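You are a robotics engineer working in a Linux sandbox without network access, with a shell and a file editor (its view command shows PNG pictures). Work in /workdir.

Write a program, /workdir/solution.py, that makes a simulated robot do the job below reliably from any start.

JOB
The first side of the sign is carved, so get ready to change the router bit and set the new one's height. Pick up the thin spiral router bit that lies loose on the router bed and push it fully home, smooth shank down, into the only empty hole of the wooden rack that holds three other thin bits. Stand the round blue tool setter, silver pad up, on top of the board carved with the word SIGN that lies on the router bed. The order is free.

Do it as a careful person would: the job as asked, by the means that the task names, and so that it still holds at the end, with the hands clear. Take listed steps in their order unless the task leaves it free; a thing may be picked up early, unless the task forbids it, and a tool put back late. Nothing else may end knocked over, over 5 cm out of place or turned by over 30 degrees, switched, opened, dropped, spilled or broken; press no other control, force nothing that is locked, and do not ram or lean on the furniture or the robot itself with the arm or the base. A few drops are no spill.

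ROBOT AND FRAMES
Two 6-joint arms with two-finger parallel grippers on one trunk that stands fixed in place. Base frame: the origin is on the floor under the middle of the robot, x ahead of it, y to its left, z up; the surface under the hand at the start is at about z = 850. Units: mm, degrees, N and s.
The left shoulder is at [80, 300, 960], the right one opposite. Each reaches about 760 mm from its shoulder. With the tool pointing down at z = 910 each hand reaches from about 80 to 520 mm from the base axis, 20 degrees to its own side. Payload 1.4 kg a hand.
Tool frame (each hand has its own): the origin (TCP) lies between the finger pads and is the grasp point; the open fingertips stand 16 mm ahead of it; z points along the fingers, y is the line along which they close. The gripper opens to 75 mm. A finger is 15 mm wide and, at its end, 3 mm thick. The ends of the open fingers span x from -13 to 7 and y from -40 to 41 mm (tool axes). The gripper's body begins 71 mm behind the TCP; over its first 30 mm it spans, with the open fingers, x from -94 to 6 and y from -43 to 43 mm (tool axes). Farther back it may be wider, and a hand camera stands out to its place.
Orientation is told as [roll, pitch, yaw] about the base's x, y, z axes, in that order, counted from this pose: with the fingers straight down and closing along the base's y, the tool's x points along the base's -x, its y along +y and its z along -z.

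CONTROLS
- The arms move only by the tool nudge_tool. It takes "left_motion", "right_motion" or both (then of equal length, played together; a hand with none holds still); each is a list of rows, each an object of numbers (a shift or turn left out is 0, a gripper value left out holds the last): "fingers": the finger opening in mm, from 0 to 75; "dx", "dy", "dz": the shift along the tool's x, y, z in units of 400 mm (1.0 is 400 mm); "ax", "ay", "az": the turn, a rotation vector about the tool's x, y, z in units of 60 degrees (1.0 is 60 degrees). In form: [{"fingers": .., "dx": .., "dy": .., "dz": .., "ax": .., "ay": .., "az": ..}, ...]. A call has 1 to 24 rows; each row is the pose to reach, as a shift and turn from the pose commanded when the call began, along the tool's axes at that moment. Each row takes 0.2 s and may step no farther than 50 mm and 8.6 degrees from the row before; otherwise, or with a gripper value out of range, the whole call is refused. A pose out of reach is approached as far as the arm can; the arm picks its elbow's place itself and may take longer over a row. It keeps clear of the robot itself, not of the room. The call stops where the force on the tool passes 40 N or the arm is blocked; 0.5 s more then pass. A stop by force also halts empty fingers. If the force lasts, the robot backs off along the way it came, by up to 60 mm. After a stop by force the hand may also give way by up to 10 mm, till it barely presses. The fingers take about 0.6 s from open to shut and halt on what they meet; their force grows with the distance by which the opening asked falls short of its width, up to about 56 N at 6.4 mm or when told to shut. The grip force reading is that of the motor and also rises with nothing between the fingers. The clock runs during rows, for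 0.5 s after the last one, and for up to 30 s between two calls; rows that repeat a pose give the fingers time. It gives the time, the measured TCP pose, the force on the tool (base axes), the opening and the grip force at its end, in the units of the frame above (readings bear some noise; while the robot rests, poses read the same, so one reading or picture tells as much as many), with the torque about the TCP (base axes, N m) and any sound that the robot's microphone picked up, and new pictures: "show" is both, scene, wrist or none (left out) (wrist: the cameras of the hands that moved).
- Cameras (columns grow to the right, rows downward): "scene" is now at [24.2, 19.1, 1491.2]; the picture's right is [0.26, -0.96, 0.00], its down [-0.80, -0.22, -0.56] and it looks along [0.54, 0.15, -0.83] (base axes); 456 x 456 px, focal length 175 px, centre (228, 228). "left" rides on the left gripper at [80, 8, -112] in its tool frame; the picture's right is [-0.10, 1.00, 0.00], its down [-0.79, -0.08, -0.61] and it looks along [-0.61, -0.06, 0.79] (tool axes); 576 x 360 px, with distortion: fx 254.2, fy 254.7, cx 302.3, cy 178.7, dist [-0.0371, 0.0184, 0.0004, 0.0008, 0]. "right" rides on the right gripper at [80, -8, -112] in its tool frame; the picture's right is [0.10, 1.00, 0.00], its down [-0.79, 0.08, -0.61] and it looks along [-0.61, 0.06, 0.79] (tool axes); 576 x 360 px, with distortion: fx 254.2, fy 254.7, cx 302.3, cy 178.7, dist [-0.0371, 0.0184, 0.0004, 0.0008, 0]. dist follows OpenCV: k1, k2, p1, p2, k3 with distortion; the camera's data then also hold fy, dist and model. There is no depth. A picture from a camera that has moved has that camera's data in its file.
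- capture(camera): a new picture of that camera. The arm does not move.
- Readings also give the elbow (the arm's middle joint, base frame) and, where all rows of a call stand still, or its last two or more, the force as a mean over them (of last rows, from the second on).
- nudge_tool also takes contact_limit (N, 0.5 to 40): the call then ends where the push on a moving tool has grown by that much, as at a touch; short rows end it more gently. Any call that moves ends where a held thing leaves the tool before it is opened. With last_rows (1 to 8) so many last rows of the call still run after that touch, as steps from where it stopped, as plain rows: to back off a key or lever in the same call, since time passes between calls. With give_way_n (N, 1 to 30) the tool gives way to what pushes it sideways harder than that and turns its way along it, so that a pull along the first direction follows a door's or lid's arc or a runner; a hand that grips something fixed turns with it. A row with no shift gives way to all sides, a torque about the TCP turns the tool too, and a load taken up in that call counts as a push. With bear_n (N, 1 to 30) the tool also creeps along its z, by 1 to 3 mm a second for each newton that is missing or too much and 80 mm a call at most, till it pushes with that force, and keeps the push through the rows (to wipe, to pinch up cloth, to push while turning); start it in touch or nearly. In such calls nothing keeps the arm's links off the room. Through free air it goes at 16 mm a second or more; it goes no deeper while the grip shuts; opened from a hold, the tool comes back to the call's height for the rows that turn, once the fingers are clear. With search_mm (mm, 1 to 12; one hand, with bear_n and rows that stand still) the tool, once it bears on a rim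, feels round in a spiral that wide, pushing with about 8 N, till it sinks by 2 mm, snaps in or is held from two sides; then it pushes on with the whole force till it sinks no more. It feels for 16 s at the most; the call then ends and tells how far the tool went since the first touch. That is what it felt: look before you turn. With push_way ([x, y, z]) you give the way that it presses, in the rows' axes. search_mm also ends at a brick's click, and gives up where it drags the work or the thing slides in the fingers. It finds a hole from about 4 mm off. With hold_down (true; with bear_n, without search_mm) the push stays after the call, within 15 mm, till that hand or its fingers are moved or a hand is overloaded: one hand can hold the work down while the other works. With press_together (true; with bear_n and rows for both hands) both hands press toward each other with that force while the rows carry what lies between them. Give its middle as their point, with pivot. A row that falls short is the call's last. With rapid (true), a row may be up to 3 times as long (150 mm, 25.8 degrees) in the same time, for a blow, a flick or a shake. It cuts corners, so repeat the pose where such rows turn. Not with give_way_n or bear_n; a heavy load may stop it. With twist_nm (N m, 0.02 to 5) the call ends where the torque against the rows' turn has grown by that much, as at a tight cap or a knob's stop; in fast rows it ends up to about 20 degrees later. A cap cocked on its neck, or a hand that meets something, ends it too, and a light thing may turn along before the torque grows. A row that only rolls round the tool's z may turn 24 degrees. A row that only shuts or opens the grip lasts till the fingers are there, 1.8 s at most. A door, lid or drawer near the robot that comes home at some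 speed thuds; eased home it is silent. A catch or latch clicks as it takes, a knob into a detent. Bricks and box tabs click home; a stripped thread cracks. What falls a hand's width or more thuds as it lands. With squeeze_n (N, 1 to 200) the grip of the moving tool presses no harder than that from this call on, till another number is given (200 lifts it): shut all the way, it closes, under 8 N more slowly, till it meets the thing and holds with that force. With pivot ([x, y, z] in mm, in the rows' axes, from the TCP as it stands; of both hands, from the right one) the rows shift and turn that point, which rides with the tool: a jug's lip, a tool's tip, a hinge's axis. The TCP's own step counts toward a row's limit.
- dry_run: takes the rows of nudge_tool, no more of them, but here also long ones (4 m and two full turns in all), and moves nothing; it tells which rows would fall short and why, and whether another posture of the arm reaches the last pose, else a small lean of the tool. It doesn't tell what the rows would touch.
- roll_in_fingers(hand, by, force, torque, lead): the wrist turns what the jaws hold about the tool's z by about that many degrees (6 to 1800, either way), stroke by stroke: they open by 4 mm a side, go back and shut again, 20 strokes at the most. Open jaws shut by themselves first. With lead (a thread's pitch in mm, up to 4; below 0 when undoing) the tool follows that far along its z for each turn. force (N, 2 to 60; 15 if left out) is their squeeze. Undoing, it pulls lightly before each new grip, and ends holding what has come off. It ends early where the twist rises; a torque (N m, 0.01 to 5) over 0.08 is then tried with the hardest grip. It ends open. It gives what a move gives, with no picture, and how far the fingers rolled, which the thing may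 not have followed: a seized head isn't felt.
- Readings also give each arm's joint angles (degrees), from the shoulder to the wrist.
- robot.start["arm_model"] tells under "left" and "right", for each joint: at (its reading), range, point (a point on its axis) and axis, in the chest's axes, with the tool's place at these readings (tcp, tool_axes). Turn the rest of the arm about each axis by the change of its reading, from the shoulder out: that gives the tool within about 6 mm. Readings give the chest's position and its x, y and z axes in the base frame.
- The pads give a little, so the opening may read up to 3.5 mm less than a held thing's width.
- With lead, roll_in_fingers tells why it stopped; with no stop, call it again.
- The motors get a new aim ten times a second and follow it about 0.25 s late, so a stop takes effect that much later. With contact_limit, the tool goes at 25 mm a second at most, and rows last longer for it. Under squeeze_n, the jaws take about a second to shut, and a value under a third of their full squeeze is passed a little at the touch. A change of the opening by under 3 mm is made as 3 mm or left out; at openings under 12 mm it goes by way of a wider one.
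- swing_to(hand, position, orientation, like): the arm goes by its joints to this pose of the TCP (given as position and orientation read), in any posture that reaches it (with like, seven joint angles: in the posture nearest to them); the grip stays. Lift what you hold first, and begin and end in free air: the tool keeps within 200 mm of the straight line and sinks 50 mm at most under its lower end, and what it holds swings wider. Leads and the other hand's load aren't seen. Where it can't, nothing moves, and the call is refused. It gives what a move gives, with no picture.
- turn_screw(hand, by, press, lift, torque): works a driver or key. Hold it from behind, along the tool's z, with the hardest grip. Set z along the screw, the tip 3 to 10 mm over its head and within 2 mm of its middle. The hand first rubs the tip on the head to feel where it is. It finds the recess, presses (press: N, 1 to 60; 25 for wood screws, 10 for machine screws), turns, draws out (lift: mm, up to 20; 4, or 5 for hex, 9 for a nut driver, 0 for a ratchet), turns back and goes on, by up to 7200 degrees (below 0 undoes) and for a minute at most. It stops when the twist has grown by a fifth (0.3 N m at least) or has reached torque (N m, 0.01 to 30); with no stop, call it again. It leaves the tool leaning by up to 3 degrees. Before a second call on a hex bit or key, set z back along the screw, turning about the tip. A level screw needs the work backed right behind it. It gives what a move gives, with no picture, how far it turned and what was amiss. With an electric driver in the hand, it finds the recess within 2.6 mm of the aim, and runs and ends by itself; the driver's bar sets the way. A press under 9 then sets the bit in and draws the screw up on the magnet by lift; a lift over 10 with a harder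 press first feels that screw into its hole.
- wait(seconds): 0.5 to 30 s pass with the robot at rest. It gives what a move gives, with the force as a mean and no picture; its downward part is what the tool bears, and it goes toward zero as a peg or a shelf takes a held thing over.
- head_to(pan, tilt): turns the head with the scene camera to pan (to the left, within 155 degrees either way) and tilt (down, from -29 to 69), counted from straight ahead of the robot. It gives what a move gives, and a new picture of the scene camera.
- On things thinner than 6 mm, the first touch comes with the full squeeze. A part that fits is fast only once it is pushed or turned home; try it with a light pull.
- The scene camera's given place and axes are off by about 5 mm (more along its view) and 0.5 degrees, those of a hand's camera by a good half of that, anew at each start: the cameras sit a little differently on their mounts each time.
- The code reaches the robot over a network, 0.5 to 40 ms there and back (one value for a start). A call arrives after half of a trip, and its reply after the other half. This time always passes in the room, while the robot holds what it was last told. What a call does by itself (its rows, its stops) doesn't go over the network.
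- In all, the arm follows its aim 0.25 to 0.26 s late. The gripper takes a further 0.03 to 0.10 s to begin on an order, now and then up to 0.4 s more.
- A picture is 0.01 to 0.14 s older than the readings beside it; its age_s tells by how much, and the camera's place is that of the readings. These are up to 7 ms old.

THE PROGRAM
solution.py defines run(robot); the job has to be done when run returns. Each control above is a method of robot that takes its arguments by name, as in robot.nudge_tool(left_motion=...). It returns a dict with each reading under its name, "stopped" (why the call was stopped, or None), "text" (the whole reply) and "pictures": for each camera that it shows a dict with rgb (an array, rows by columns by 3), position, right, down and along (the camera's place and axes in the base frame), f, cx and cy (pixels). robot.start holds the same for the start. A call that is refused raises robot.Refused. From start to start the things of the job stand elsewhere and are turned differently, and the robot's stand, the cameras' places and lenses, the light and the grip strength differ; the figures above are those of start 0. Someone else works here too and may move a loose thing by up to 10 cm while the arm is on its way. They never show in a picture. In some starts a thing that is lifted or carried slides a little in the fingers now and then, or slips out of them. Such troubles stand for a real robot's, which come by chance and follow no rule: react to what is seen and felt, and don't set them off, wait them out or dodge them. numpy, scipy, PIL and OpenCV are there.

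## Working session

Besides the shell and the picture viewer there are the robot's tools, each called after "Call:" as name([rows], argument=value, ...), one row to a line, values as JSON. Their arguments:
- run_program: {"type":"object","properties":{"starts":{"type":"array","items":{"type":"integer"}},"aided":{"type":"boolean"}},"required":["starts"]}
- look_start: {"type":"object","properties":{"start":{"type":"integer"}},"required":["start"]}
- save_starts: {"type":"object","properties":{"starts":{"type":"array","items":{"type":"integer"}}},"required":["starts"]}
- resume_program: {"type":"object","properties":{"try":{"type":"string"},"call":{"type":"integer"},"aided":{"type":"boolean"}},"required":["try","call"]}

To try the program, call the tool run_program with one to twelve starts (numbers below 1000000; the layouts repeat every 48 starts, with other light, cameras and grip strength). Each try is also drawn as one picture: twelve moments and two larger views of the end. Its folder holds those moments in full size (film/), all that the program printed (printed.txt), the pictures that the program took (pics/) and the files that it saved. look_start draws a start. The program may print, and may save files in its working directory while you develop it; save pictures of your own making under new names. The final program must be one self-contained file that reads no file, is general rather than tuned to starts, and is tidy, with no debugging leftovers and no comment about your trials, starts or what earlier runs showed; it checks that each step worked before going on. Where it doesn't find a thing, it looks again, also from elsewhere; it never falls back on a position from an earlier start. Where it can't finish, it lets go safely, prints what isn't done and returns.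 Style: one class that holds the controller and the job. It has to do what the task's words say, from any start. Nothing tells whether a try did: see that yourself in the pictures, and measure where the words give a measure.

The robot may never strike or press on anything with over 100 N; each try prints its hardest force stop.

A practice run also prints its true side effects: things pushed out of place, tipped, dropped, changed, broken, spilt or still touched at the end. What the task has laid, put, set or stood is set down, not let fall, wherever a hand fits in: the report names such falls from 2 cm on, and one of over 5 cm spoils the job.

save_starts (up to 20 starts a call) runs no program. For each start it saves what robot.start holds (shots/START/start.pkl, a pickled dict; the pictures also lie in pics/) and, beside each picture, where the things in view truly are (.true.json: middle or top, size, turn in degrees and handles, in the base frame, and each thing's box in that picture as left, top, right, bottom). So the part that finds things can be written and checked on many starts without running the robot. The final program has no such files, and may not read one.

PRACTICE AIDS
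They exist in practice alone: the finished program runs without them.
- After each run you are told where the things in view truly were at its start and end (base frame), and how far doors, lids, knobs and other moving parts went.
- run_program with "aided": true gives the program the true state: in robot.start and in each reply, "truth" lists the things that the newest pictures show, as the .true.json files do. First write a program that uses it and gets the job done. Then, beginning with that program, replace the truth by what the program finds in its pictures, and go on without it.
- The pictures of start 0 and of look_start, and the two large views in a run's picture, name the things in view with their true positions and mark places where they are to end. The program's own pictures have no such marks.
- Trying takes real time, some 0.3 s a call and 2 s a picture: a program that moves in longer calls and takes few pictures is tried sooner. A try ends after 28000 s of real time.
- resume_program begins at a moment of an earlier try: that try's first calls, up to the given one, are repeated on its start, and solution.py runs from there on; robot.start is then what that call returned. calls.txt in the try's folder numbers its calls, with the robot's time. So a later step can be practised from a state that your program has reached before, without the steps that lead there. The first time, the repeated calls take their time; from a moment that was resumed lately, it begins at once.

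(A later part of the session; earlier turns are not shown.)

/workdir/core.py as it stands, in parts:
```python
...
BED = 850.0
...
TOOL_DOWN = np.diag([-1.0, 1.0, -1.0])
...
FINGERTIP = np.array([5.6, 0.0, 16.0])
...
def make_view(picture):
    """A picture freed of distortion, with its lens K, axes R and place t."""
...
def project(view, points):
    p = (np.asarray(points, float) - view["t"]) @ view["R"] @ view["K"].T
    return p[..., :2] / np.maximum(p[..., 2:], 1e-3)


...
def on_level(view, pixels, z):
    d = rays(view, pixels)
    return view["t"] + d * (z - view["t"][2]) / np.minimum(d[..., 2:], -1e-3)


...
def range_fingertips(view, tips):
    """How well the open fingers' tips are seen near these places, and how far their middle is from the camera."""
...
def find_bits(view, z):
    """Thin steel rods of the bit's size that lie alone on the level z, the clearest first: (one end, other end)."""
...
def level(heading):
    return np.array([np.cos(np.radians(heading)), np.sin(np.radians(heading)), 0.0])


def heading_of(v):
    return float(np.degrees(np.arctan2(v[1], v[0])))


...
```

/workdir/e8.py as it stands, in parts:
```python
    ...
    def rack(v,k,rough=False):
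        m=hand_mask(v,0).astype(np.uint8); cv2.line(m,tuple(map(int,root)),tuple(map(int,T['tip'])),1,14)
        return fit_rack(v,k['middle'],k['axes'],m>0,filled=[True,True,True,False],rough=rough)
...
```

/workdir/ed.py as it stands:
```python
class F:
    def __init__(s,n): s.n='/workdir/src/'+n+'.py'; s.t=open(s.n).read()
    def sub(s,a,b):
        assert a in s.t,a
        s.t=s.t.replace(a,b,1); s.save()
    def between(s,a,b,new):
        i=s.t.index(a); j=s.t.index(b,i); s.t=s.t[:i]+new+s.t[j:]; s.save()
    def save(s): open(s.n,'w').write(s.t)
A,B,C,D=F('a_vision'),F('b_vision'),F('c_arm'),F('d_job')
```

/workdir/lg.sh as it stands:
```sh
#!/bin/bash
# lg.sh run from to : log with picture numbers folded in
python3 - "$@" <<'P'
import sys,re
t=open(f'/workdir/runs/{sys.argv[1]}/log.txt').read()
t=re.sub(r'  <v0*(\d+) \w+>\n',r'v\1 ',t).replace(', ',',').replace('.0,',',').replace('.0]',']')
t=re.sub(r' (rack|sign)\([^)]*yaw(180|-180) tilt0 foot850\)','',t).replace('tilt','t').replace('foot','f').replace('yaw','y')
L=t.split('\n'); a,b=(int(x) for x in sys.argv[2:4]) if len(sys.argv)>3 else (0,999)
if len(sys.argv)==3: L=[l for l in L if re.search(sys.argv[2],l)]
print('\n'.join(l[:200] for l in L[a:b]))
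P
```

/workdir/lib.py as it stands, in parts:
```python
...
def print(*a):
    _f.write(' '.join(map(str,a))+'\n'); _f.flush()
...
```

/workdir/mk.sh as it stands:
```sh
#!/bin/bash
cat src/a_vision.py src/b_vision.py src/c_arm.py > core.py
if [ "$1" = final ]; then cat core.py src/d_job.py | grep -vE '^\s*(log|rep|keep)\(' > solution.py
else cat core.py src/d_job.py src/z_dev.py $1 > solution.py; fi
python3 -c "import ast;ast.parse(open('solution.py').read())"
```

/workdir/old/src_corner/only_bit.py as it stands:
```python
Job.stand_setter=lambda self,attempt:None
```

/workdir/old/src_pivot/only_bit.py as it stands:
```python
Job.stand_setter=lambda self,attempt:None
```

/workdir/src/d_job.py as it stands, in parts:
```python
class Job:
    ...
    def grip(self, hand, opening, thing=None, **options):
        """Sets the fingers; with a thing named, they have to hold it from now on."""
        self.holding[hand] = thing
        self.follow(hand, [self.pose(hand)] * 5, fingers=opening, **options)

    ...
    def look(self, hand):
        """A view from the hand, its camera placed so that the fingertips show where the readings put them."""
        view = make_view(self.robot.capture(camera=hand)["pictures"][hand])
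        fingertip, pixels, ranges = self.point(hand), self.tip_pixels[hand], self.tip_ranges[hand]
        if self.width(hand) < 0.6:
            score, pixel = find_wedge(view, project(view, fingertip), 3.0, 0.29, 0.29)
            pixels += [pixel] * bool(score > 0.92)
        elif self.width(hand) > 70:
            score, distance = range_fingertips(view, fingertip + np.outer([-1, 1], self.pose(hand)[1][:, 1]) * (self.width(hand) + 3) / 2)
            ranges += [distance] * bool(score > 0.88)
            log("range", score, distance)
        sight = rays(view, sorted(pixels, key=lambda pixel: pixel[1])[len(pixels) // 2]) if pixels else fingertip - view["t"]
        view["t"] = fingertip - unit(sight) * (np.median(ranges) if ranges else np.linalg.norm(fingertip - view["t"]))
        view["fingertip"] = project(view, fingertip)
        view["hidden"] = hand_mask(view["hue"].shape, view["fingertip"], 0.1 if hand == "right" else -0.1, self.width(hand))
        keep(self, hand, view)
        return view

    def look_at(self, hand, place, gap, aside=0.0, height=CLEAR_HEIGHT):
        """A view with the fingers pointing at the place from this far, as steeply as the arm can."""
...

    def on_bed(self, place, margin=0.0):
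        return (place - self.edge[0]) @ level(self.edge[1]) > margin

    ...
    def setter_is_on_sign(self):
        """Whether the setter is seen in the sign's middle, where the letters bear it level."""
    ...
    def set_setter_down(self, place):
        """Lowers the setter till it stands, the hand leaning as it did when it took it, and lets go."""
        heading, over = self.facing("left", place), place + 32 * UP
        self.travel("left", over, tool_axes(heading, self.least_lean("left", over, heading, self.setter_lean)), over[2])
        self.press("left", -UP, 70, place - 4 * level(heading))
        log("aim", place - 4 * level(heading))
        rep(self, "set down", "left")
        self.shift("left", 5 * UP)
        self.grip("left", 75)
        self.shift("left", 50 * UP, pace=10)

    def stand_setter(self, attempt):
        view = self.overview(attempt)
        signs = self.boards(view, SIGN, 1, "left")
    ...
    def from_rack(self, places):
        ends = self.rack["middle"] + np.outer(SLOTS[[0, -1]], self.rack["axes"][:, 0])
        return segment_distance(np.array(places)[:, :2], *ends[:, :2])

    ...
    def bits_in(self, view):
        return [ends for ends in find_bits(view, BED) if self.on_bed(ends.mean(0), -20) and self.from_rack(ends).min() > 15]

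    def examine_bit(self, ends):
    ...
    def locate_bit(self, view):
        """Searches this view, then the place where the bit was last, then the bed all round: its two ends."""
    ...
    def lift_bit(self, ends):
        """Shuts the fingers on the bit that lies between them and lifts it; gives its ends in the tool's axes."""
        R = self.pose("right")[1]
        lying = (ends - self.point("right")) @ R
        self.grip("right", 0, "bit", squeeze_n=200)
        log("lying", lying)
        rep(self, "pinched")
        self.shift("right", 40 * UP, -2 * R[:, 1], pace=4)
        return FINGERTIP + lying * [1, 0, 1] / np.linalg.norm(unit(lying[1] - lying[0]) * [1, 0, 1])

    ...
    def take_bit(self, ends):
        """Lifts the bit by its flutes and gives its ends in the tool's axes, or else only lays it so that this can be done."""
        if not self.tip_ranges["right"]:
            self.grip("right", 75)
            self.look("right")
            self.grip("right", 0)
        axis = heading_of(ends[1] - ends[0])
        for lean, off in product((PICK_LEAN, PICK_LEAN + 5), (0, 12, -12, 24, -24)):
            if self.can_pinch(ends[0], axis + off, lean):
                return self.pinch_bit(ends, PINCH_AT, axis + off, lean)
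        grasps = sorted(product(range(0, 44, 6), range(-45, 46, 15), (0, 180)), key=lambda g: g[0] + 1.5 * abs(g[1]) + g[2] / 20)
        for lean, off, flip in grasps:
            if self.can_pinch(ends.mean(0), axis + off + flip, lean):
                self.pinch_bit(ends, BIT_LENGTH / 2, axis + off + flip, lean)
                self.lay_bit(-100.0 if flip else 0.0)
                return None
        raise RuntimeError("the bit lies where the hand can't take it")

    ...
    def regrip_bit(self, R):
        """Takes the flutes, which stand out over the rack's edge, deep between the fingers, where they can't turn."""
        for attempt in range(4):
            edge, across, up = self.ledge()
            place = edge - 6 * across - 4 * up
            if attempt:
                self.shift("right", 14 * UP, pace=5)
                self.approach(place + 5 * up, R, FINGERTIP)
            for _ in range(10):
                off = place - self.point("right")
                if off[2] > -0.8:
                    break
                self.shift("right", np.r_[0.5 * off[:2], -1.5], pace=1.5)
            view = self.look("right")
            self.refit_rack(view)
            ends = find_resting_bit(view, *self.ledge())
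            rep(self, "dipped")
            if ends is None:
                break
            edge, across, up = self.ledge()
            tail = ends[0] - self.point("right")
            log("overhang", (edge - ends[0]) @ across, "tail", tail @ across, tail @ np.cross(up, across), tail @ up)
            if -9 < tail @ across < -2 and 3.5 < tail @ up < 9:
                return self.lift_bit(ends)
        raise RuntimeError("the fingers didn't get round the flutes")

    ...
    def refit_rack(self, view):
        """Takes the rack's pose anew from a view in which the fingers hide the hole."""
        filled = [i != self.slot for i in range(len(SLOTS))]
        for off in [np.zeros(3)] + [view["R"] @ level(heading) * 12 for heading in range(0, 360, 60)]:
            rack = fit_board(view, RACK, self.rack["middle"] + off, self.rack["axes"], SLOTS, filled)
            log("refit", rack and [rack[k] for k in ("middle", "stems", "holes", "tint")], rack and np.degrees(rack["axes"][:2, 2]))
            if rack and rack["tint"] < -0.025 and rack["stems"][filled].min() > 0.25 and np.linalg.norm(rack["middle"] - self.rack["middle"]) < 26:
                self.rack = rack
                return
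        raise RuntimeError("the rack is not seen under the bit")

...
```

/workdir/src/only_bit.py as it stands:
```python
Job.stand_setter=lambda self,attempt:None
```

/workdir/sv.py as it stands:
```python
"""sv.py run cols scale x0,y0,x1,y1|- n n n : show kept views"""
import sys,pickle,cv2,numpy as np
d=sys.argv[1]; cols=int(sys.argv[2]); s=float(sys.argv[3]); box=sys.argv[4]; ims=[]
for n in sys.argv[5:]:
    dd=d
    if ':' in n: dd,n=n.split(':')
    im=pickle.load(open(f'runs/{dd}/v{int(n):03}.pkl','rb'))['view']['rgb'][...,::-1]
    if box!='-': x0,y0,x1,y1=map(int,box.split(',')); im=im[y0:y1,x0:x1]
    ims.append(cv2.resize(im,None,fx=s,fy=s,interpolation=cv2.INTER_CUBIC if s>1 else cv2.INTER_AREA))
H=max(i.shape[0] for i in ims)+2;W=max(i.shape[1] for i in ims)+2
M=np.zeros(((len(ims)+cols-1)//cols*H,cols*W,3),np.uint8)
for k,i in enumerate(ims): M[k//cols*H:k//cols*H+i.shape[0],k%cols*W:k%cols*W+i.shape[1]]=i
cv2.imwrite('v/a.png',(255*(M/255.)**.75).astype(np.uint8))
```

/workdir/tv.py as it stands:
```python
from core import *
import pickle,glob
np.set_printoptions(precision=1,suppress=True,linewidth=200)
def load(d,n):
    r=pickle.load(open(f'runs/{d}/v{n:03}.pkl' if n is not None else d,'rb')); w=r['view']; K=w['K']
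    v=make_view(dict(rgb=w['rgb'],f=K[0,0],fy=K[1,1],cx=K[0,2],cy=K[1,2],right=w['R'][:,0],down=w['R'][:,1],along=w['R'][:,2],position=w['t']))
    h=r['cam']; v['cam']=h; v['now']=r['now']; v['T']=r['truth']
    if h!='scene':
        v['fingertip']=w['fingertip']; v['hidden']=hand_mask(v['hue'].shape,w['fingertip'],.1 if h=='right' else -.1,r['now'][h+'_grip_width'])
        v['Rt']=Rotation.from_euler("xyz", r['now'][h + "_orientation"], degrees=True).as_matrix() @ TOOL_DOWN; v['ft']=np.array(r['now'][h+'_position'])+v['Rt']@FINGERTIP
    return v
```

```bash
cd /workdir && for s in 6 12 34 3; do echo == $s; ./lg.sh 033_start$s 'lying|rest|overh|dipped|pinched|TROU|trouble|refit' | head -32 | cut -c1-170; done
```

```text
== 6
TROUBLE the fingers didn't get astride the bit
 [38s] trouble ft [469.8,-163.6,862.7] [0.9,-39.8,-4.8] w 37.8  bit(475,-86,851 y-90 t90 f849)
lying [[4.02,-0.29,-5.29],[-25.51,-0.34,18.46]]
 [98s] pinched ft [456.8,-68.8,861.6] [1.6,-38.6,-4] w 1.3  bit(476,-83,852 y-93 t90 f849)
v10 refit [[482.3,-315.9,881.9],[0.59,0.74,0.71,-0.02],[0.74,0.78,0.78,0.57],-0.04] [-3.04,-5.07]
rest off [-24.33,2.74,29.34]
 [104s] resting ft [445,-264.7,912.7] [4.1,-44.4,-7.1] w 1.3  bit(460,-269,900 y-95 t85 f897)
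v11 refit [[481,-317.6,880.9],[0.6,0.7,0.72,-0.02],[0.62,0.72,0.81,0.49],-0.037] [-2.92,-5.01]
rest off [-14.48,1.12,14.77]
 [106s] resting ft [454.2,-266.8,897.4] [6.7,-42.4,-6.9] w 1.3  bit(470,-269,885 y-93 t87 f882)
v12 refit [[479.9,-317,880.8],[0.42,0.63,0.64,-0.16],[0.46,0.58,0.62,0.37],-0.029] [-2.42,-5.06]
rest off [-10.75,-0.11,1.93]
 [115s] resting ft [457.2,-266.6,884.9] [6.9,-43.4,-6.6] w 1.3  bit(473,-270,873 y-92 t86 f869)
v13 refit [[479.6,-317.5,880.7],[0.34,0.58,0.64,-0.85],[0.22,0.43,0.61,0.07],-0.024] [-2.03,-5.35]
refit [[479.6,-317.5,880.7],[0.34,0.58,0.64,-0.85],[0.22,0.43,0.61,0.07],-0.024] [-2.03,-5.35]
refit [[479.7,-317.5,880.7],[0.34,0.58,0.64,-0.88],[0.22,0.43,0.61,0.07],-0.024] [-2.06,-5.33]
refit [[479.7,-317.5,880.7],[0.34,0.58,0.64,-0.88],[0.22,0.43,0.61,0.07],-0.024] [-2.06,-5.33]
refit [[479.6,-317.5,880.7],[0.34,0.58,0.64,-0.85],[0.22,0.43,0.61,0.07],-0.024] [-2.03,-5.35]
refit [[475,-313.4,868.9],[-0.05,-0.04,-0.04,0.04],[-0.08,-0.07,-0.06,-0.02],-0.032] [-15.12,-7.17]
refit [[472.6,-312.7,869.4],[-0.06,-0.05,-0.04,0.02],[-0.08,-0.08,-0.06,-0.04],-0.03] [-14.36,-7.93]
TROUBLE the rack is not seen under the bit
 [121s] trouble ft [454.9,-266.4,878.9] [7.1,-43.1,-6.8] w 20.2  bit(473,-270,871 y-91 t90 f869)
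TROUBLE the loose bit is not to be seen
 [186s] trouble ft [552.1,-481.5,956.8] [0,-26.9,-20.7] w 0.0  bit(473,-270,871 y-91 t90 f869)
TROUBLE the loose bit is not to be seen
 [250s] trouble ft [552.4,-480.2,959.9] [0.2,-27.7,-21.2] w 0.0  bit(473,-270,871 y-91 t90 f869)
TROUBLE the loose bit is not to be seen
 [313s] trouble ft [552.8,-480.9,957.8] [-0.2,-27.1,-21.1] w 0.0  bit(473,-270,871 y-91 t90 f869)
TROUBLE the loose bit is not to be seen
 [372s] trouble ft [552,-480.4,957.1] [0.1,-26.9,-20.7] w 0.0  bit(473,-270,871 y-91 t90 f869)
== 12
lying [[4.13,2.3,-6.01],[-23.57,1.61,19.81]]
 [48s] pinched ft [469.7,-127.4,849.9] [-0.2,-39.8,-4.9] w 1.5  bit(481,-130,851 y-99 t90 f849)
v7 refit [[484.6,-319.9,872.1],[0.55,0.65,0.67,-0.01],[0.72,0.75,0.75,0.44],-0.039] [1.03,1.35]
rest off [-38.3,-6.5,43.4]
 [53s] resting ft [432,-277.9,913.6] [0.7,-39.8,3.2] w 1.5  bit(442,-276,914 y-90 t90 f911)
v8 refit [[484.7,-318,871.4],[0.47,0.63,0.65,-0.14],[0.62,0.62,0.69,0.4],-0.03] [1.57,1.15]
rest off [-13.48,-4.41,14.19]
 [56s] resting ft [456,-273.8,883.6] [-1.8,-38.8,4.1] w 1.5  bit(466,-274,884 y-91 t91 f882)
v9 refit [[482.9,-317.6,872.3],[0.39,0.56,0.55,-0.52],[0.31,0.64,0.69,-0.1],-0.018] [1.46,-0.15]
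refit [[482.9,-317.6,872.3],[0.39,0.56,0.55,-0.52],[0.31,0.64,0.69,-0.1],-0.018] [1.46,-0.15]
refit [[483,-317.6,872.3],[0.39,0.56,0.55,-0.52],[0.31,0.64,0.69,-0.1],-0.018] [1.45,-0.14]
refit [[483,-317.6,872.3],[0.39,0.56,0.55,-0.52],[0.31,0.64,0.69,-0.1],-0.018] [1.45,-0.14]
refit [[483,-317.6,872.3],[0.39,0.56,0.55,-0.52],[0.31,0.64,0.69,-0.11],-0.018] [1.46,-0.14]
refit [[458.7,-320.9,867],[-0.07,-0.06,-0.07,-0.07],[-0.08,-0.08,-0.06,-0.08],-0.016] [-7.13,-1.67]
refit [[458.4,-321,866.9],[-0.07,-0.06,-0.06,-0.07],[-0.08,-0.07,-0.05,-0.07],-0.013] [-6.31,-1.16]
TROUBLE the rack is not seen under the bit
 [64s] trouble ft [457.5,-269.3,871] [-1.4,-39.3,4.1] w 1.5  bit(468,-270,872 y-90 t90 f869)
lying [[4.97,0.63,-6.55],[-23.4,0.43,18.63]]
 [130s] pinched ft [393.8,-221.5,850.6] [-1,-41,15.3] w 1.5  bit(404,-222,852 y-76 t88 f849)
v14 refit [[485.2,-320.1,871.8],[0.55,0.68,0.66,-0.01],[0.65,0.68,0.67,0.41],-0.042] [0.46,1.45]
rest off [-39,-3.5,41.1]
 [136s] resting ft [432.5,-274.9,910.7] [0.9,-41.6,2.5] w 1.5  bit(441,-274,911 y-87 t89 f909)
v15 refit [[485.3,-318.4,871.3],[0.49,0.63,0.68,-0.61],[0.63,0.66,0.71,0.41],-0.03] [0.93,1.31]
rest off [-14.84,-4.45,15.59]
 [138s] resting ft [456.4,-273.9,884.5] [-1.4,-39,3.5] w 1.5  bit(466,-275,885 y-94 t91 f883)
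v16 refit [[484.3,-318,871.8],[0.37,0.59,0.57,-0.26],[0.27,0.49,0.63,0.01],-0.019] [1.31,0.41]
refit [[484.3,-318,871.8],[0.37,0.59,0.57,-0.27],[0.27,0.49,0.63,0.01],-0.019] [1.32,0.41]
refit [[484.3,-318,871.8],[0.37,0.59,0.57,-0.26],[0.27,0.49,0.63,0.01],-0.019] [1.31,0.41]
refit [[484.3,-318,871.8],[0.37,0.59,0.57,-0.26],[0.27,0.49,0.63,0.01],-0.019] [1.31,0.42]
refit [[484.3,-318,871.8],[0.37,0.59,0.57,-0.26],[0.27,0.49,0.63,0.01],-0.019] [1.31,0.41]
refit [[463.9,-318.7,865.6],[-0.09,-0.05,-0.07,-0.08],[-0.08,-0.04,-0.07,-0.08],-0.029] [-9.75,-6.37]
refit [[464.2,-318.7,865.5],[-0.09,-0.05,-0.07,-0.08],[-0.08,-0.04,-0.07,-0.08],-0.029] [-9.8,-6.26]
== 34
lying [[3.72,-0.16,-4.77],[-26.64,-2.45,17.89]]
 [69s] pinched ft [617.4,-59.7,856.9] [0.7,-38.1,-6.1] w 1.5  bit(628,-65,851 y-98 t90 f849)
v8 refit [[625.5,-270.3,881],[0.55,0.6,0.62,-0.01],[0.65,0.73,0.7,0.37],-0.048] [-1.11,0.62]
rest off [-35.9,-2.1,38.2]
 [75s] resting ft [575.3,-221.5,916.7] [-1.2,-42.9,1.5] w 1.5  bit(585,-223,913 y-103 t85 f909)
v9 refit [[624.7,-270.3,880.2],[0.56,0.64,0.64,-0.02],[0.69,0.75,0.72,0.39],-0.033] [0.09,0.54]
rest off [-10.69,0.58,21.36]
 [77s] resting ft [600.4,-219.3,900] [-0.9,-41.8,0.6] w 1.5  bit(610,-220,896 y-101 t86 f893)
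v10 refit [[625,-269.2,880.2],[0.44,0.59,0.6,-0.67],[0.52,0.55,0.63,0.07],-0.025] [-0.41,0.57]
rest off [-12.78,-1.19,2.33]
 [88s] resting ft [598.9,-220,880.6] [-0.7,-40.7,0] w 1.5  bit(609,-222,876 y-98 t87 f873)
v11 refit [[624.7,-269,880.1],[0.47,0.61,0.59,-0.08],[0.48,0.63,0.61,0.33],-0.031] [-0.89,0.65]
 [92s] dipped ft [597.1,-219.8,874.2] [-0.7,-39.8,0.1] w 20.4  bit(595,-224,862 y-106 t56 f849)
TROUBLE the fingers didn't get round the flutes
 [92s] trouble ft [597.1,-219.8,874.2] [-0.7,-39.8,0.1] w 20.4  bit(595,-224,862 y-106 t56 f849)
TROUBLE the loose bit is not to be seen
 [150s] trouble ft [492,-485.1,963.7] [-0.1,-17.7,-24.4] w 0.0  bit(595,-224,862 y-106 t56 f849)
TROUBLE the fingers didn't get astride the bit
 [203s] trouble ft [662.1,-299.7,867.4] [-1,-39.8,27.8] w 14.1  bit(594,-224,862 y-106 t57 f849)
TROUBLE the fingers didn't get astride the bit
 [230s] trouble ft [660.3,-311.2,863.1] [-0.1,-40.3,6.3] w 14.1  bit(592,-223,861 y-105 t58 f849) rack(628,-270,860 y178 t0 f850)
TROUBLE the fingers didn't get astride the bit
 [302s] trouble ft [670.8,-296.6,855] [-0.4,-37.8,-20.1] w 14.1  bit(587,-221,861 y-103 t58 f849) rack(615,-268,860 y169 t0 f850)
TROUBLE the fingers didn't get astride the bit
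 [411s] trouble ft [671.1,-301.1,853.9] [0.1,-39,27] w 13.7  bit(580,-217,851 y-64 t90 f849) rack(600,-260,860 y159 t0 f850)
== 3
lying [[4.65,-0.31,-6.54],[-22.99,-0.31,19.32]]
 [60s] pinched ft [413.9,-187.8,842.8] [-0.4,-40.6,-0.3] w 1.4  bit(424,-186,852 y88 t89 f849)
v6 refit [[430.7,-322.8,861.1],[0.64,0.78,0.79,0],[0.86,0.93,0.88,0.61],-0.04] [3.75,0.56]
rest off [-43.1,2.9,50.1]
 [66s] resting ft [378.5,-269.5,912.3] [-0.2,-37.5,1.1] w 1.4  bit(389,-267,920 y89 t92 f917)
v7 refit [[432,-322.3,861.8],[0.59,0.71,0.74,-0.1],[0.61,0.7,0.77,0.6],-0.031] [4.28,0.14]
rest off [-19.18,-1.34,11.88]
 [69s] resting ft [400.9,-274,873.8] [-0.6,-35.5,0.7] w 1.4  bit(411,-272,881 y88 t94 f878)
v8 refit [[432.5,-320.9,862.4],[0.48,0.67,0.69,-0.7],[0.64,0.73,0.76,0.35],-0.02] [3.48,-0.12]
refit [[432.5,-320.9,862.4],[0.48,0.67,0.69,-0.7],[0.64,0.73,0.76,0.36],-0.02] [3.48,-0.12]
refit [[432.5,-320.9,862.3],[0.48,0.67,0.69,-0.69],[0.64,0.73,0.76,0.35],-0.02] [3.48,-0.12]
refit [[432.5,-320.9,862.3],[0.48,0.67,0.69,-0.69],[0.64,0.73,0.76,0.35],-0.02] [3.47,-0.11]
refit [[432.5,-320.9,862.4],[0.48,0.67,0.69,-0.69],[0.64,0.73,0.76,0.35],-0.02] [3.48,-0.12]
refit [[413.6,-321.6,854],[0.02,0.02,0.01,0.02],[0.02,0.01,0.01,-0.03],-0.024] [0.2,-3.24]
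refit [[413.7,-321.6,853.9],[0.02,0.02,0.01,0.02],[0.02,0.01,0.02,-0.03],-0.024] [0.17,-3.2]
TROUBLE the rack is not seen under the bit
 [76s] trouble ft [409.1,-272.3,864] [-0.4,-36.8,0.7] w 1.4  bit(420,-271,872 y89 t92 f869)
lying [[5.04,-0.26,-6.83],[-22.66,-0.33,18.73]]
 [169s] pinched ft [342.3,-219.4,842.6] [-0.5,-39.9,18] w 1.4  bit(348,-214,852 y109 t89 f849)
v15 refit [[431.4,-322.3,861.1],[0.65,0.75,0.79,-0],[0.89,0.9,0.91,0.63],-0.043] [3.1,0.48]
rest off [-41.3,-0.5,49.7]
 [175s] resting ft [381.2,-272,911.1] [0.2,-36.9,0] w 1.4  bit(388,-270,919 y89 t93 f916)
v16 refit [[432.4,-321.5,862.4],[0.63,0.75,0.77,-0.02],[0.85,0.88,0.91,0.69],-0.033] [3.34,0.34]
rest off [-9.67,-0.13,19.34]
 [177s] resting ft [411.9,-271.7,880.8] [-0.1,-37.6,-0.3] w 1.4  bit(419,-270,889 y89 t92 f886)
v17 refit [[432.2,-320.7,862.8],[0.45,0.66,0.67,-0.25],[0.65,0.74,0.76,0.33],-0.023] [3.57,-0.2]
refit [[432.1,-320.6,862.8],[0.45,0.66,0.67,-0.25],[0.65,0.74,0.76,0.33],-0.023] [3.57,-0.21]
refit [[432.2,-320.7,862.8],[0.45,0.66,0.67,-0.25],[0.65,0.74,0.76,0.33],-0.023] [3.55,-0.2]
refit [[432.2,-320.7,862.8],[0.45,0.66,0.67,-0.25],[0.66,0.74,0.76,0.34],-0.023] [3.54,-0.19]
refit [[432.2,-320.7,862.8],[0.45,0.66,0.67,-0.25],[0.65,0.74,0.76,0.33],-0.023] [3.55,-0.2]
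refit [[414.4,-318.5,855],[-0.06,-0.03,-0.03,-0.02],[-0.03,-0.07,-0.07,-0.09],-0.023] [-3.31,3.11]
refit [[427.4,-318.4,850.1],[-0.04,-0.04,-0.04,-0.01],[-0.09,-0.01,-0.06,-0.08],-0.036] [-6.29,-1.9]
```

```bash
cd /workdir && ./lg.sh 033_start34 0 24 | cut -c1-200; python3 sv.py 033_start34 3 2 170,110,450,270 5 6 7 8 10 11 033_start6:12 033_start6:13 033_start12:9
```

```text
v1 rack places [[627.9,-266.7,870],[775.7,-234.8,870],[736.5,-78.4,870]]
range 0.627 139.451
v2 rack [[626.3,-271.2,875.4],[0.52,0.61,0.64,-0],[0.81,0.81,0.72,0.58],-0.047]
search None [[616.5,-130.7,851.6],[661.6,-320.5,851.6],[661.1,-285.6,851.6]]
v3 close look [[611,-59.3,851.6,652.4,-64,851.6],[744.5,4,851.6,798.4,5.6,851.6]]
flutes 0.0
v4 close look [[608.4,-58.2,851.6,651.3,-62.7,851.6]]
flutes 1.112
range 0.811 138.88
v5    press 3.0 [8.5,-0.2,-1.2,3.9,4.4,5,2.2,-0,0.6,-0.1,-0.1,0.8,0.1]
v6  [51s] at bit ft [615.8,-58.7,856.9] [0.6,-39.3,-6.6] w 38.1  bit(625,-71,851 y-99 t90 f849)
pinch off [-1.34,-5.46,1.57] length 38.034
   press 3.0 [2.5,0.4,4.3,3.6,4.7,0.5,6.8,0.5,0.2,0.1,0.3,0.3]
v7  [67s] at bit ft [613.5,-64,856.4] [-0.6,-37.2,-5.5] w 37.7  bit(625,-71,851 y-99 t90 f849)
pinch off [1.14,-0.56,1.61] length 37.96
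lying [[3.72,-0.16,-4.77],[-26.64,-2.45,17.89]]
 [69s] pinched ft [617.4,-59.7,856.9] [0.7,-38.1,-6.1] w 1.5  bit(628,-65,851 y-98 t90 f849)
v8 refit [[625.5,-270.3,881],[0.55,0.6,0.62,-0.01],[0.65,0.73,0.7,0.37],-0.048] [-1.11,0.62]
rest off [-35.9,-2.1,38.2]
 [75s] resting ft [575.3,-221.5,916.7] [-1.2,-42.9,1.5] w 1.5  bit(585,-223,913 y-103 t85 f909)
v9 refit [[624.7,-270.3,880.2],[0.56,0.64,0.64,-0.02],[0.69,0.75,0.72,0.39],-0.033] [0.09,0.54]
rest off [-10.69,0.58,21.36]
 [77s] resting ft [600.4,-219.3,900] [-0.9,-41.8,0.6] w 1.5  bit(610,-220,896 y-101 t86 f893)
v10 refit [[625,-269.2,880.2],[0.44,0.59,0.6,-0.67],[0.52,0.55,0.63,0.07],-0.025] [-0.41,0.57]
```

View /workdir/v/a.png

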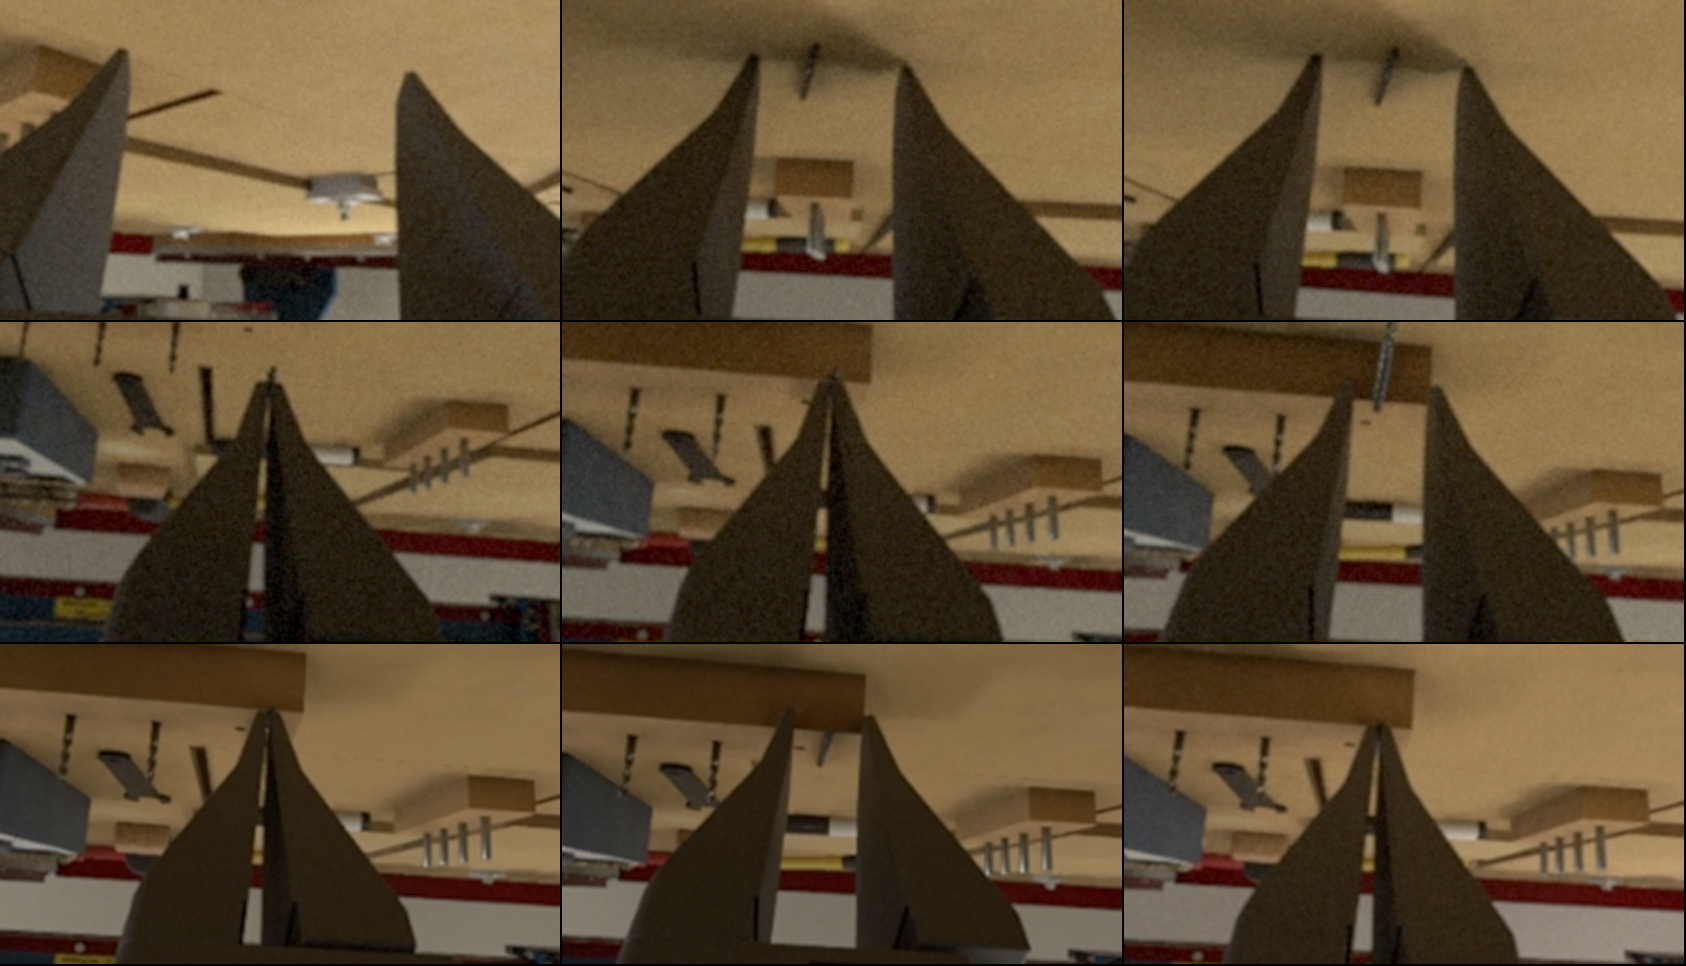

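```bash
cd /workdir && cat t_range.py; ls runs | wc -l; ls shots | wc -l; grep -c range runs/0[23]*/log.txt | tail -40 | tr '\n' ' '
```

```text
from core import *
import pickle,glob
np.set_printoptions(precision=1,suppress=True,linewidth=200)
out=[]
for s in sorted(int(p.split('/')[1]) for p in glob.glob('shots/*/start.pkl')):
    st=pickle.load(open(f'shots/{s}/start.pkl','rb')); row=[s]
    for h in ('left','right'):
        v=make_view(st['pictures'][h]); R=Rotation.from_euler("xyz", st[h + "_orientation"], degrees=True).as_matrix() @ TOOL_DOWN
        ft=np.array(st[h+'_position'])+R@FINGERTIP
        sc,d=range_fingertips(v,ft+np.outer([-1,1],R[:,1])*(st[h+'_grip_width']+3)/2)
        row+=[round(sc,2),round(d,1),round(np.linalg.norm(ft-v['t']),1)]
    print(*row,end=' | ' if s%3!=2 else '\n')
66
48
runs/021_start0/log.txt:0 runs/021_start3/log.txt:0 runs/022_start0/log.txt:0 runs/022_start3/log.txt:0 runs/023_start0/log.txt:3 runs/023_start3/log.txt:0 runs/024_start0/log.txt:0 runs/024_start3/log.txt:0 runs/025_start0/log.txt:0 runs/025_start3/log.txt:0 runs/026_start22/log.txt:0 runs/026_start3/log.txt:0 runs/026_start34/log.txt:0 runs/026_start5/log.txt:0 runs/027_start3/log.txt:0 runs/027_start34/log.txt:0 runs/027_start5/log.txt:0 runs/028_start22/log.txt:2 runs/028_start34/log.txt:3 runs/029_start1/log.txt:11 runs/029_start2/log.txt:9 runs/029_start4/log.txt:8 runs/029_start6/log.txt:7 runs/029_start8/log.txt:10 runs/029_start9/log.txt:8 runs/030_start10/log.txt:42 runs/030_start11/log.txt:8 runs/030_start12/log.txt:20 runs/030_start13/log.txt:12 runs/030_start14/log.txt:8 runs/030_start17/log.txt:9 runs/030_start43/log.txt:8 runs/030_start6/log.txt:11 runs/031_start12/log.txt:2 runs/031_start6/log.txt:1 runs/032_start6/log.txt:3 runs/033_start12/log.txt:6 runs/033_start3/log.txt:6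 runs/033_start34/log.txt:11 runs/033_start6/log.txt:6 
```

```bash
cd /workdir && cat > t31.py <<'E'
from tv import *
import collections,os
data=collections.defaultdict(list)
for d in sorted(glob.glob('runs/0[23]*')):
    if int(d[5:8])<26: continue
    for f in sorted(glob.glob(d+'/v*.pkl')):
        r=pickle.load(open(f,'rb')); h=r['cam']
        if h=='scene' or r['now'][h+'_grip_width']<70: continue
        key=(int(d.split('start')[1]),h)
        if len(data[key])>=10: continue
        v=load(d[5:],int(f[-7:-4]))
        data[key].append(dict(rgb=v['rgb'].astype(np.uint8),K=v['K'],R=v['R'],t=v['t'],tips=v['ft']+np.outer([-1,1],v['Rt'][:,1])*(v['now'][h+'_grip_width']+3)/2))
for s in sorted(int(p.split('/')[1]) for p in glob.glob('shots/*/start.pkl')):
    st=pickle.load(open(f'shots/{s}/start.pkl','rb'))
    for h in ('left','right'):
        if not data[(s,h)]: continue
        v=make_view(st['pictures'][h]); R=Rotation.from_euler("xyz", st[h + "_orientation"], degrees=True).as_matrix() @ TOOL_DOWN
        ft=np.array(st[h+'_position'])+R@FINGERTIP
        data[(s,h)].append(dict(rgb=v['rgb'].astype(np.uint8),K=v['K'],R=v['R'],t=v['t'],tips=ft+np.outer([-1,1],R[:,1])*(st[h+'_grip_width']+3)/2))
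pickle.dump({k:x for k,x in data.items() if x},open('ranges.pkl','wb'))
E
python3 t31.py; cat > t32.py <<'E'
from core import *
import pickle
data=pickle.load(open('ranges.pkl','rb'))
for key in sorted(data):
    if key[1]!='right': continue
    print(key)
    for k in (0,1,3):
        out=[]
        for v in data[key]:
            rgb=v['rgb'].astype(np.float32); rgb[...,0]+=k*(rgb[...,0]-rgb[...,2])
            out.append(range_fingertips(dict(v,rgb=rgb),v['tips']))
        print('  ',k,' '.join('%.2f:%.1f'%o for o in out))
E
python3 t32.py
```

```text
(1, 'right')
   0 0.75:142.0 0.99:142.0 0.71:143.2 0.95:142.2
   1 0.75:142.2 0.99:142.0 0.73:143.7 0.95:142.2
   3 0.76:142.2 0.99:142.0 0.74:143.7 0.94:142.2
(2, 'right')
   0 0.98:150.4 0.96:150.4 0.96:150.4
   1 0.98:150.4 0.96:150.4 0.96:150.4
   3 0.98:150.4 0.96:150.4 0.96:150.4
(3, 'right')
   0 0.92:146.4 0.91:146.2 0.98:146.4 0.81:146.5 0.92:146.1 0.99:146.4 0.76:146.7
   1 0.92:146.4 0.91:146.2 0.98:146.4 0.81:146.5 0.93:146.1 0.99:146.4 0.79:146.5
   3 0.92:146.4 0.91:146.2 0.98:146.6 0.82:146.5 0.93:146.1 0.99:146.4 0.82:146.5
(4, 'right')
   0 0.89:145.0 0.73:145.3 0.96:145.2
   1 0.89:145.0 0.74:145.3 0.96:145.2
   3 0.89:145.2 0.75:145.0 0.96:145.2
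(6, 'right')
   0 0.97:150.0 0.94:149.7 0.95:150.0 0.96:150.0 0.97:150.0 0.98:149.8 0.68:150.1 0.93:149.3 0.97:150.0 0.97:150.0 0.98:150.0
   1 0.97:150.0 0.95:149.7 0.95:150.0 0.96:150.0 0.97:150.0 0.98:149.8 0.67:150.1 0.94:149.3 0.97:150.0 0.97:150.0 0.98:150.0
   3 0.97:150.0 0.95:149.7 0.95:150.0 0.96:150.0 0.97:150.0 0.98:149.8 0.67:150.1 0.94:149.1 0.97:150.0 0.96:150.0 0.98:150.0
(8, 'right')
   0 0.74:147.0 0.99:146.2 0.70:147.0 0.97:146.0
   1 0.72:147.0 0.99:146.2 0.68:147.2 0.97:145.8
   3 0.70:147.2 0.99:146.2 0.66:147.5 0.97:145.8
(9, 'right')
   0 0.49:142.6 0.98:150.4 0.91:150.4 0.93:150.6
   1 0.49:142.4 0.99:150.4 0.91:150.3 0.94:150.6
   3 0.49:156.4 0.99:150.4 0.91:150.3 0.94:150.6
(10, 'right')
   0 0.73:148.3 0.99:147.5 0.92:147.5 0.94:147.3
   1 0.72:148.2 0.99:147.5 0.92:147.5 0.94:147.3
   3 0.71:148.4 0.99:147.3 0.92:147.4 0.94:147.3
(11, 'right')
   0 0.63:139.0 0.99:139.5 0.95:139.4 0.96:139.4
   1 0.64:139.2 0.99:139.5 0.95:139.4 0.96:139.4
   3 0.64:139.2 0.99:139.7 0.95:139.4 0.96:139.4
(12, 'right')
   0 0.89:149.2 0.87:148.7 0.82:147.3 0.88:149.0 0.79:149.3 0.83:147.0 0.90:149.0 0.63:149.7 0.90:149.0 0.79:148.2 0.95:149.0
   1 0.90:149.2 0.87:149.0 0.83:147.4 0.89:148.8 0.78:149.9 0.84:147.0 0.90:149.0 0.60:150.1 0.91:149.0 0.79:148.1 0.95:149.0
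   3 0.90:149.0 0.87:149.0 0.84:147.4 0.89:148.8 0.77:150.1 0.85:147.0 0.90:149.0 0.58:150.3 0.91:149.0 0.79:148.3 0.95:149.0
(13, 'right')
   0 0.98:141.0 0.98:141.2 0.97:141.2
   1 0.98:141.0 0.98:141.2 0.97:141.0
   3 0.97:141.0 0.98:141.2 0.97:141.0
(14, 'right')
   0 0.98:151.8 0.98:151.6 0.96:151.8
   1 0.98:151.8 0.97:151.6 0.97:151.8
   3 0.98:151.7 0.97:151.6 0.97:151.8
(17, 'right')
   0 0.83:142.4 0.98:142.3 0.69:141.3 0.96:142.3 0.69:140.9
   1 0.83:142.4 0.98:142.1 0.70:141.3 0.96:142.3 0.80:140.6
   3 0.84:142.4 0.98:142.1 0.71:141.3 0.97:142.3 0.87:140.6
(22, 'right')
   0 0.98:147.2 0.98:147.6 0.73:147.9
   1 0.98:147.2 0.98:147.6 0.79:147.7
   3 0.98:147.2 0.98:147.6 0.82:147.3
(34, 'right')
   0 0.54:139.1 0.57:137.2 0.33:128.4 0.63:139.5 0.81:138.9 0.85:148.8 0.63:160.3 0.59:158.4 0.48:128.5 0.54:165.6 0.48:129.3
   1 0.51:139.3 0.58:137.2 0.32:159.4 0.59:139.8 0.84:138.9 0.86:148.8 0.64:161.8 0.61:158.4 0.49:128.6 0.54:168.0 0.46:126.2
   3 0.49:139.3 0.59:137.4 0.35:159.4 0.57:139.8 0.85:138.9 0.86:148.8 0.64:161.8 0.62:158.5 0.50:128.6 0.54:168.0 0.45:126.2
(43, 'right')
   0 0.97:149.8 0.76:149.4 0.94:150.2 0.73:141.8
   1 0.97:149.8 0.77:149.8 0.94:150.2 0.79:148.7
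   3 0.97:149.8 0.77:149.8 0.94:150.2 0.86:148.7
```

```bash
cd /workdir && cat > t33.py <<'E'
from core import *
import pickle
data=pickle.load(open('ranges.pkl','rb')); ims=[]
for key,i in [((34,'right'),0),((34,'right'),1),((34,'right'),4),((34,'right'),5),((34,'right'),10),((9,'right'),0),((11,'right'),0),((1,'right'),0)]:
    v=data[key][i]; im=np.ascontiguousarray(v['rgb'][90:230,180:440,::-1]); im=cv2.resize(im,None,fx=2,fy=2)
    for p in project(v,v['tips']): cv2.circle(im,tuple(((p-[180,90])*2).astype(int)),3,(0,0,255),-1)
    ims.append(im)
ims.append(ims[0]*0)
cv2.imwrite('v/a.png',np.vstack([np.hstack(ims[i:i+3]) for i in (0,3,6)]))
E
python3 t33.py
```

```text
(no output)
```

View /workdir/v/a.png

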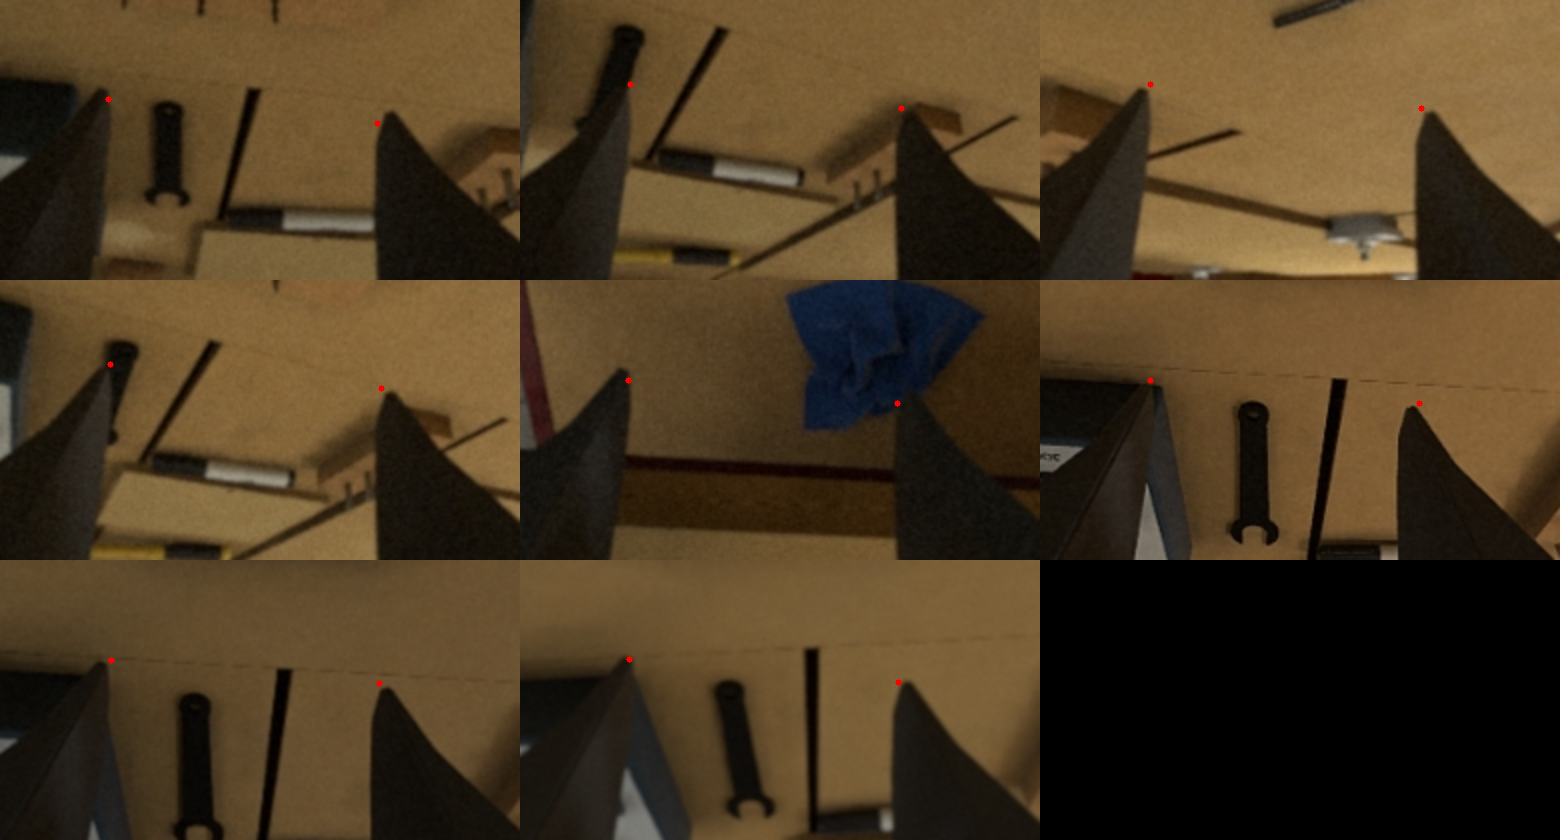

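```bash
cd /workdir && cat > e10.py <<'E'
from ed import *
D.sub('''if rack and rack["tint"] < -0.025 and rack["stems"][filled].min() > 0.25 and''','''if rack and rack["stems"][filled].min() > 0.25 and''')
D.sub("ranges += [distance] * bool(score > 0.88)","ranges += [distance] * bool(score > 0.9)")
D.between('''        if not self.tip_ranges["right"]:''','''        axis = heading_of(ends[1]''','')
D.sub('''    def on_bed(self''','''    def sight_fingers(self, hand, opening, sightings):
        """Looks at the fingertips over the bed's bare front strip, in one place after another, till they show clearly."""
        self.grip(hand, opening)
        for along in (-60, 20, -130, 80):
            if not sightings:
                y = along if hand == "right" else -along
                self.look_at(hand, self.edge[0] + 35 * level(self.edge[1]) + (y - self.edge[0][1]) * level(self.edge[1] + 90), 50)

    def on_bed(self''')
D.sub('''        self.grip("left", 75)
        if self.setter_is_on_sign():
            return
''','''        self.grip("left", 75)
        if self.setter_is_on_sign():
            return
        self.sight_fingers("left", 75, self.tip_ranges["left"])
''')
D.sub('''            self.grip("right", 0)
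            ends = self.locate_bit(view)
''','''            self.sight_fingers("right", 75, self.tip_ranges["right"])
            self.sight_fingers("right", 0, self.tip_pixels["right"])
            ends = self.locate_bit(view)
''')
D.sub('''        return [ends for ends in find_bits(view, BED) if self.on_bed(ends.mean(0), -20) and self.from_rack(ends).min() > 15]
''','''        """The loose bits in a view; what is seen through the row of standing bits doesn't count."""
        stands = lambda ends: self.from_rack([on_level(view, project(view, ends.mean(0)), BED + z) for z in range(10, 50, 5)]).min() < 15
        return [ends for ends in find_bits(view, BED) if self.on_bed(ends.mean(0), -20) and not stands(ends)]
''')
D.sub('''        raise RuntimeError("the fingers didn't get round the flutes")''','''        self.grip("right", 0, "bit", squeeze_n=200)
        raise RuntimeError("the fingers didn't get round the flutes")''')
E
python3 e10.py && ./mk.sh src/only_bit.py
```

```text
(no output)
```

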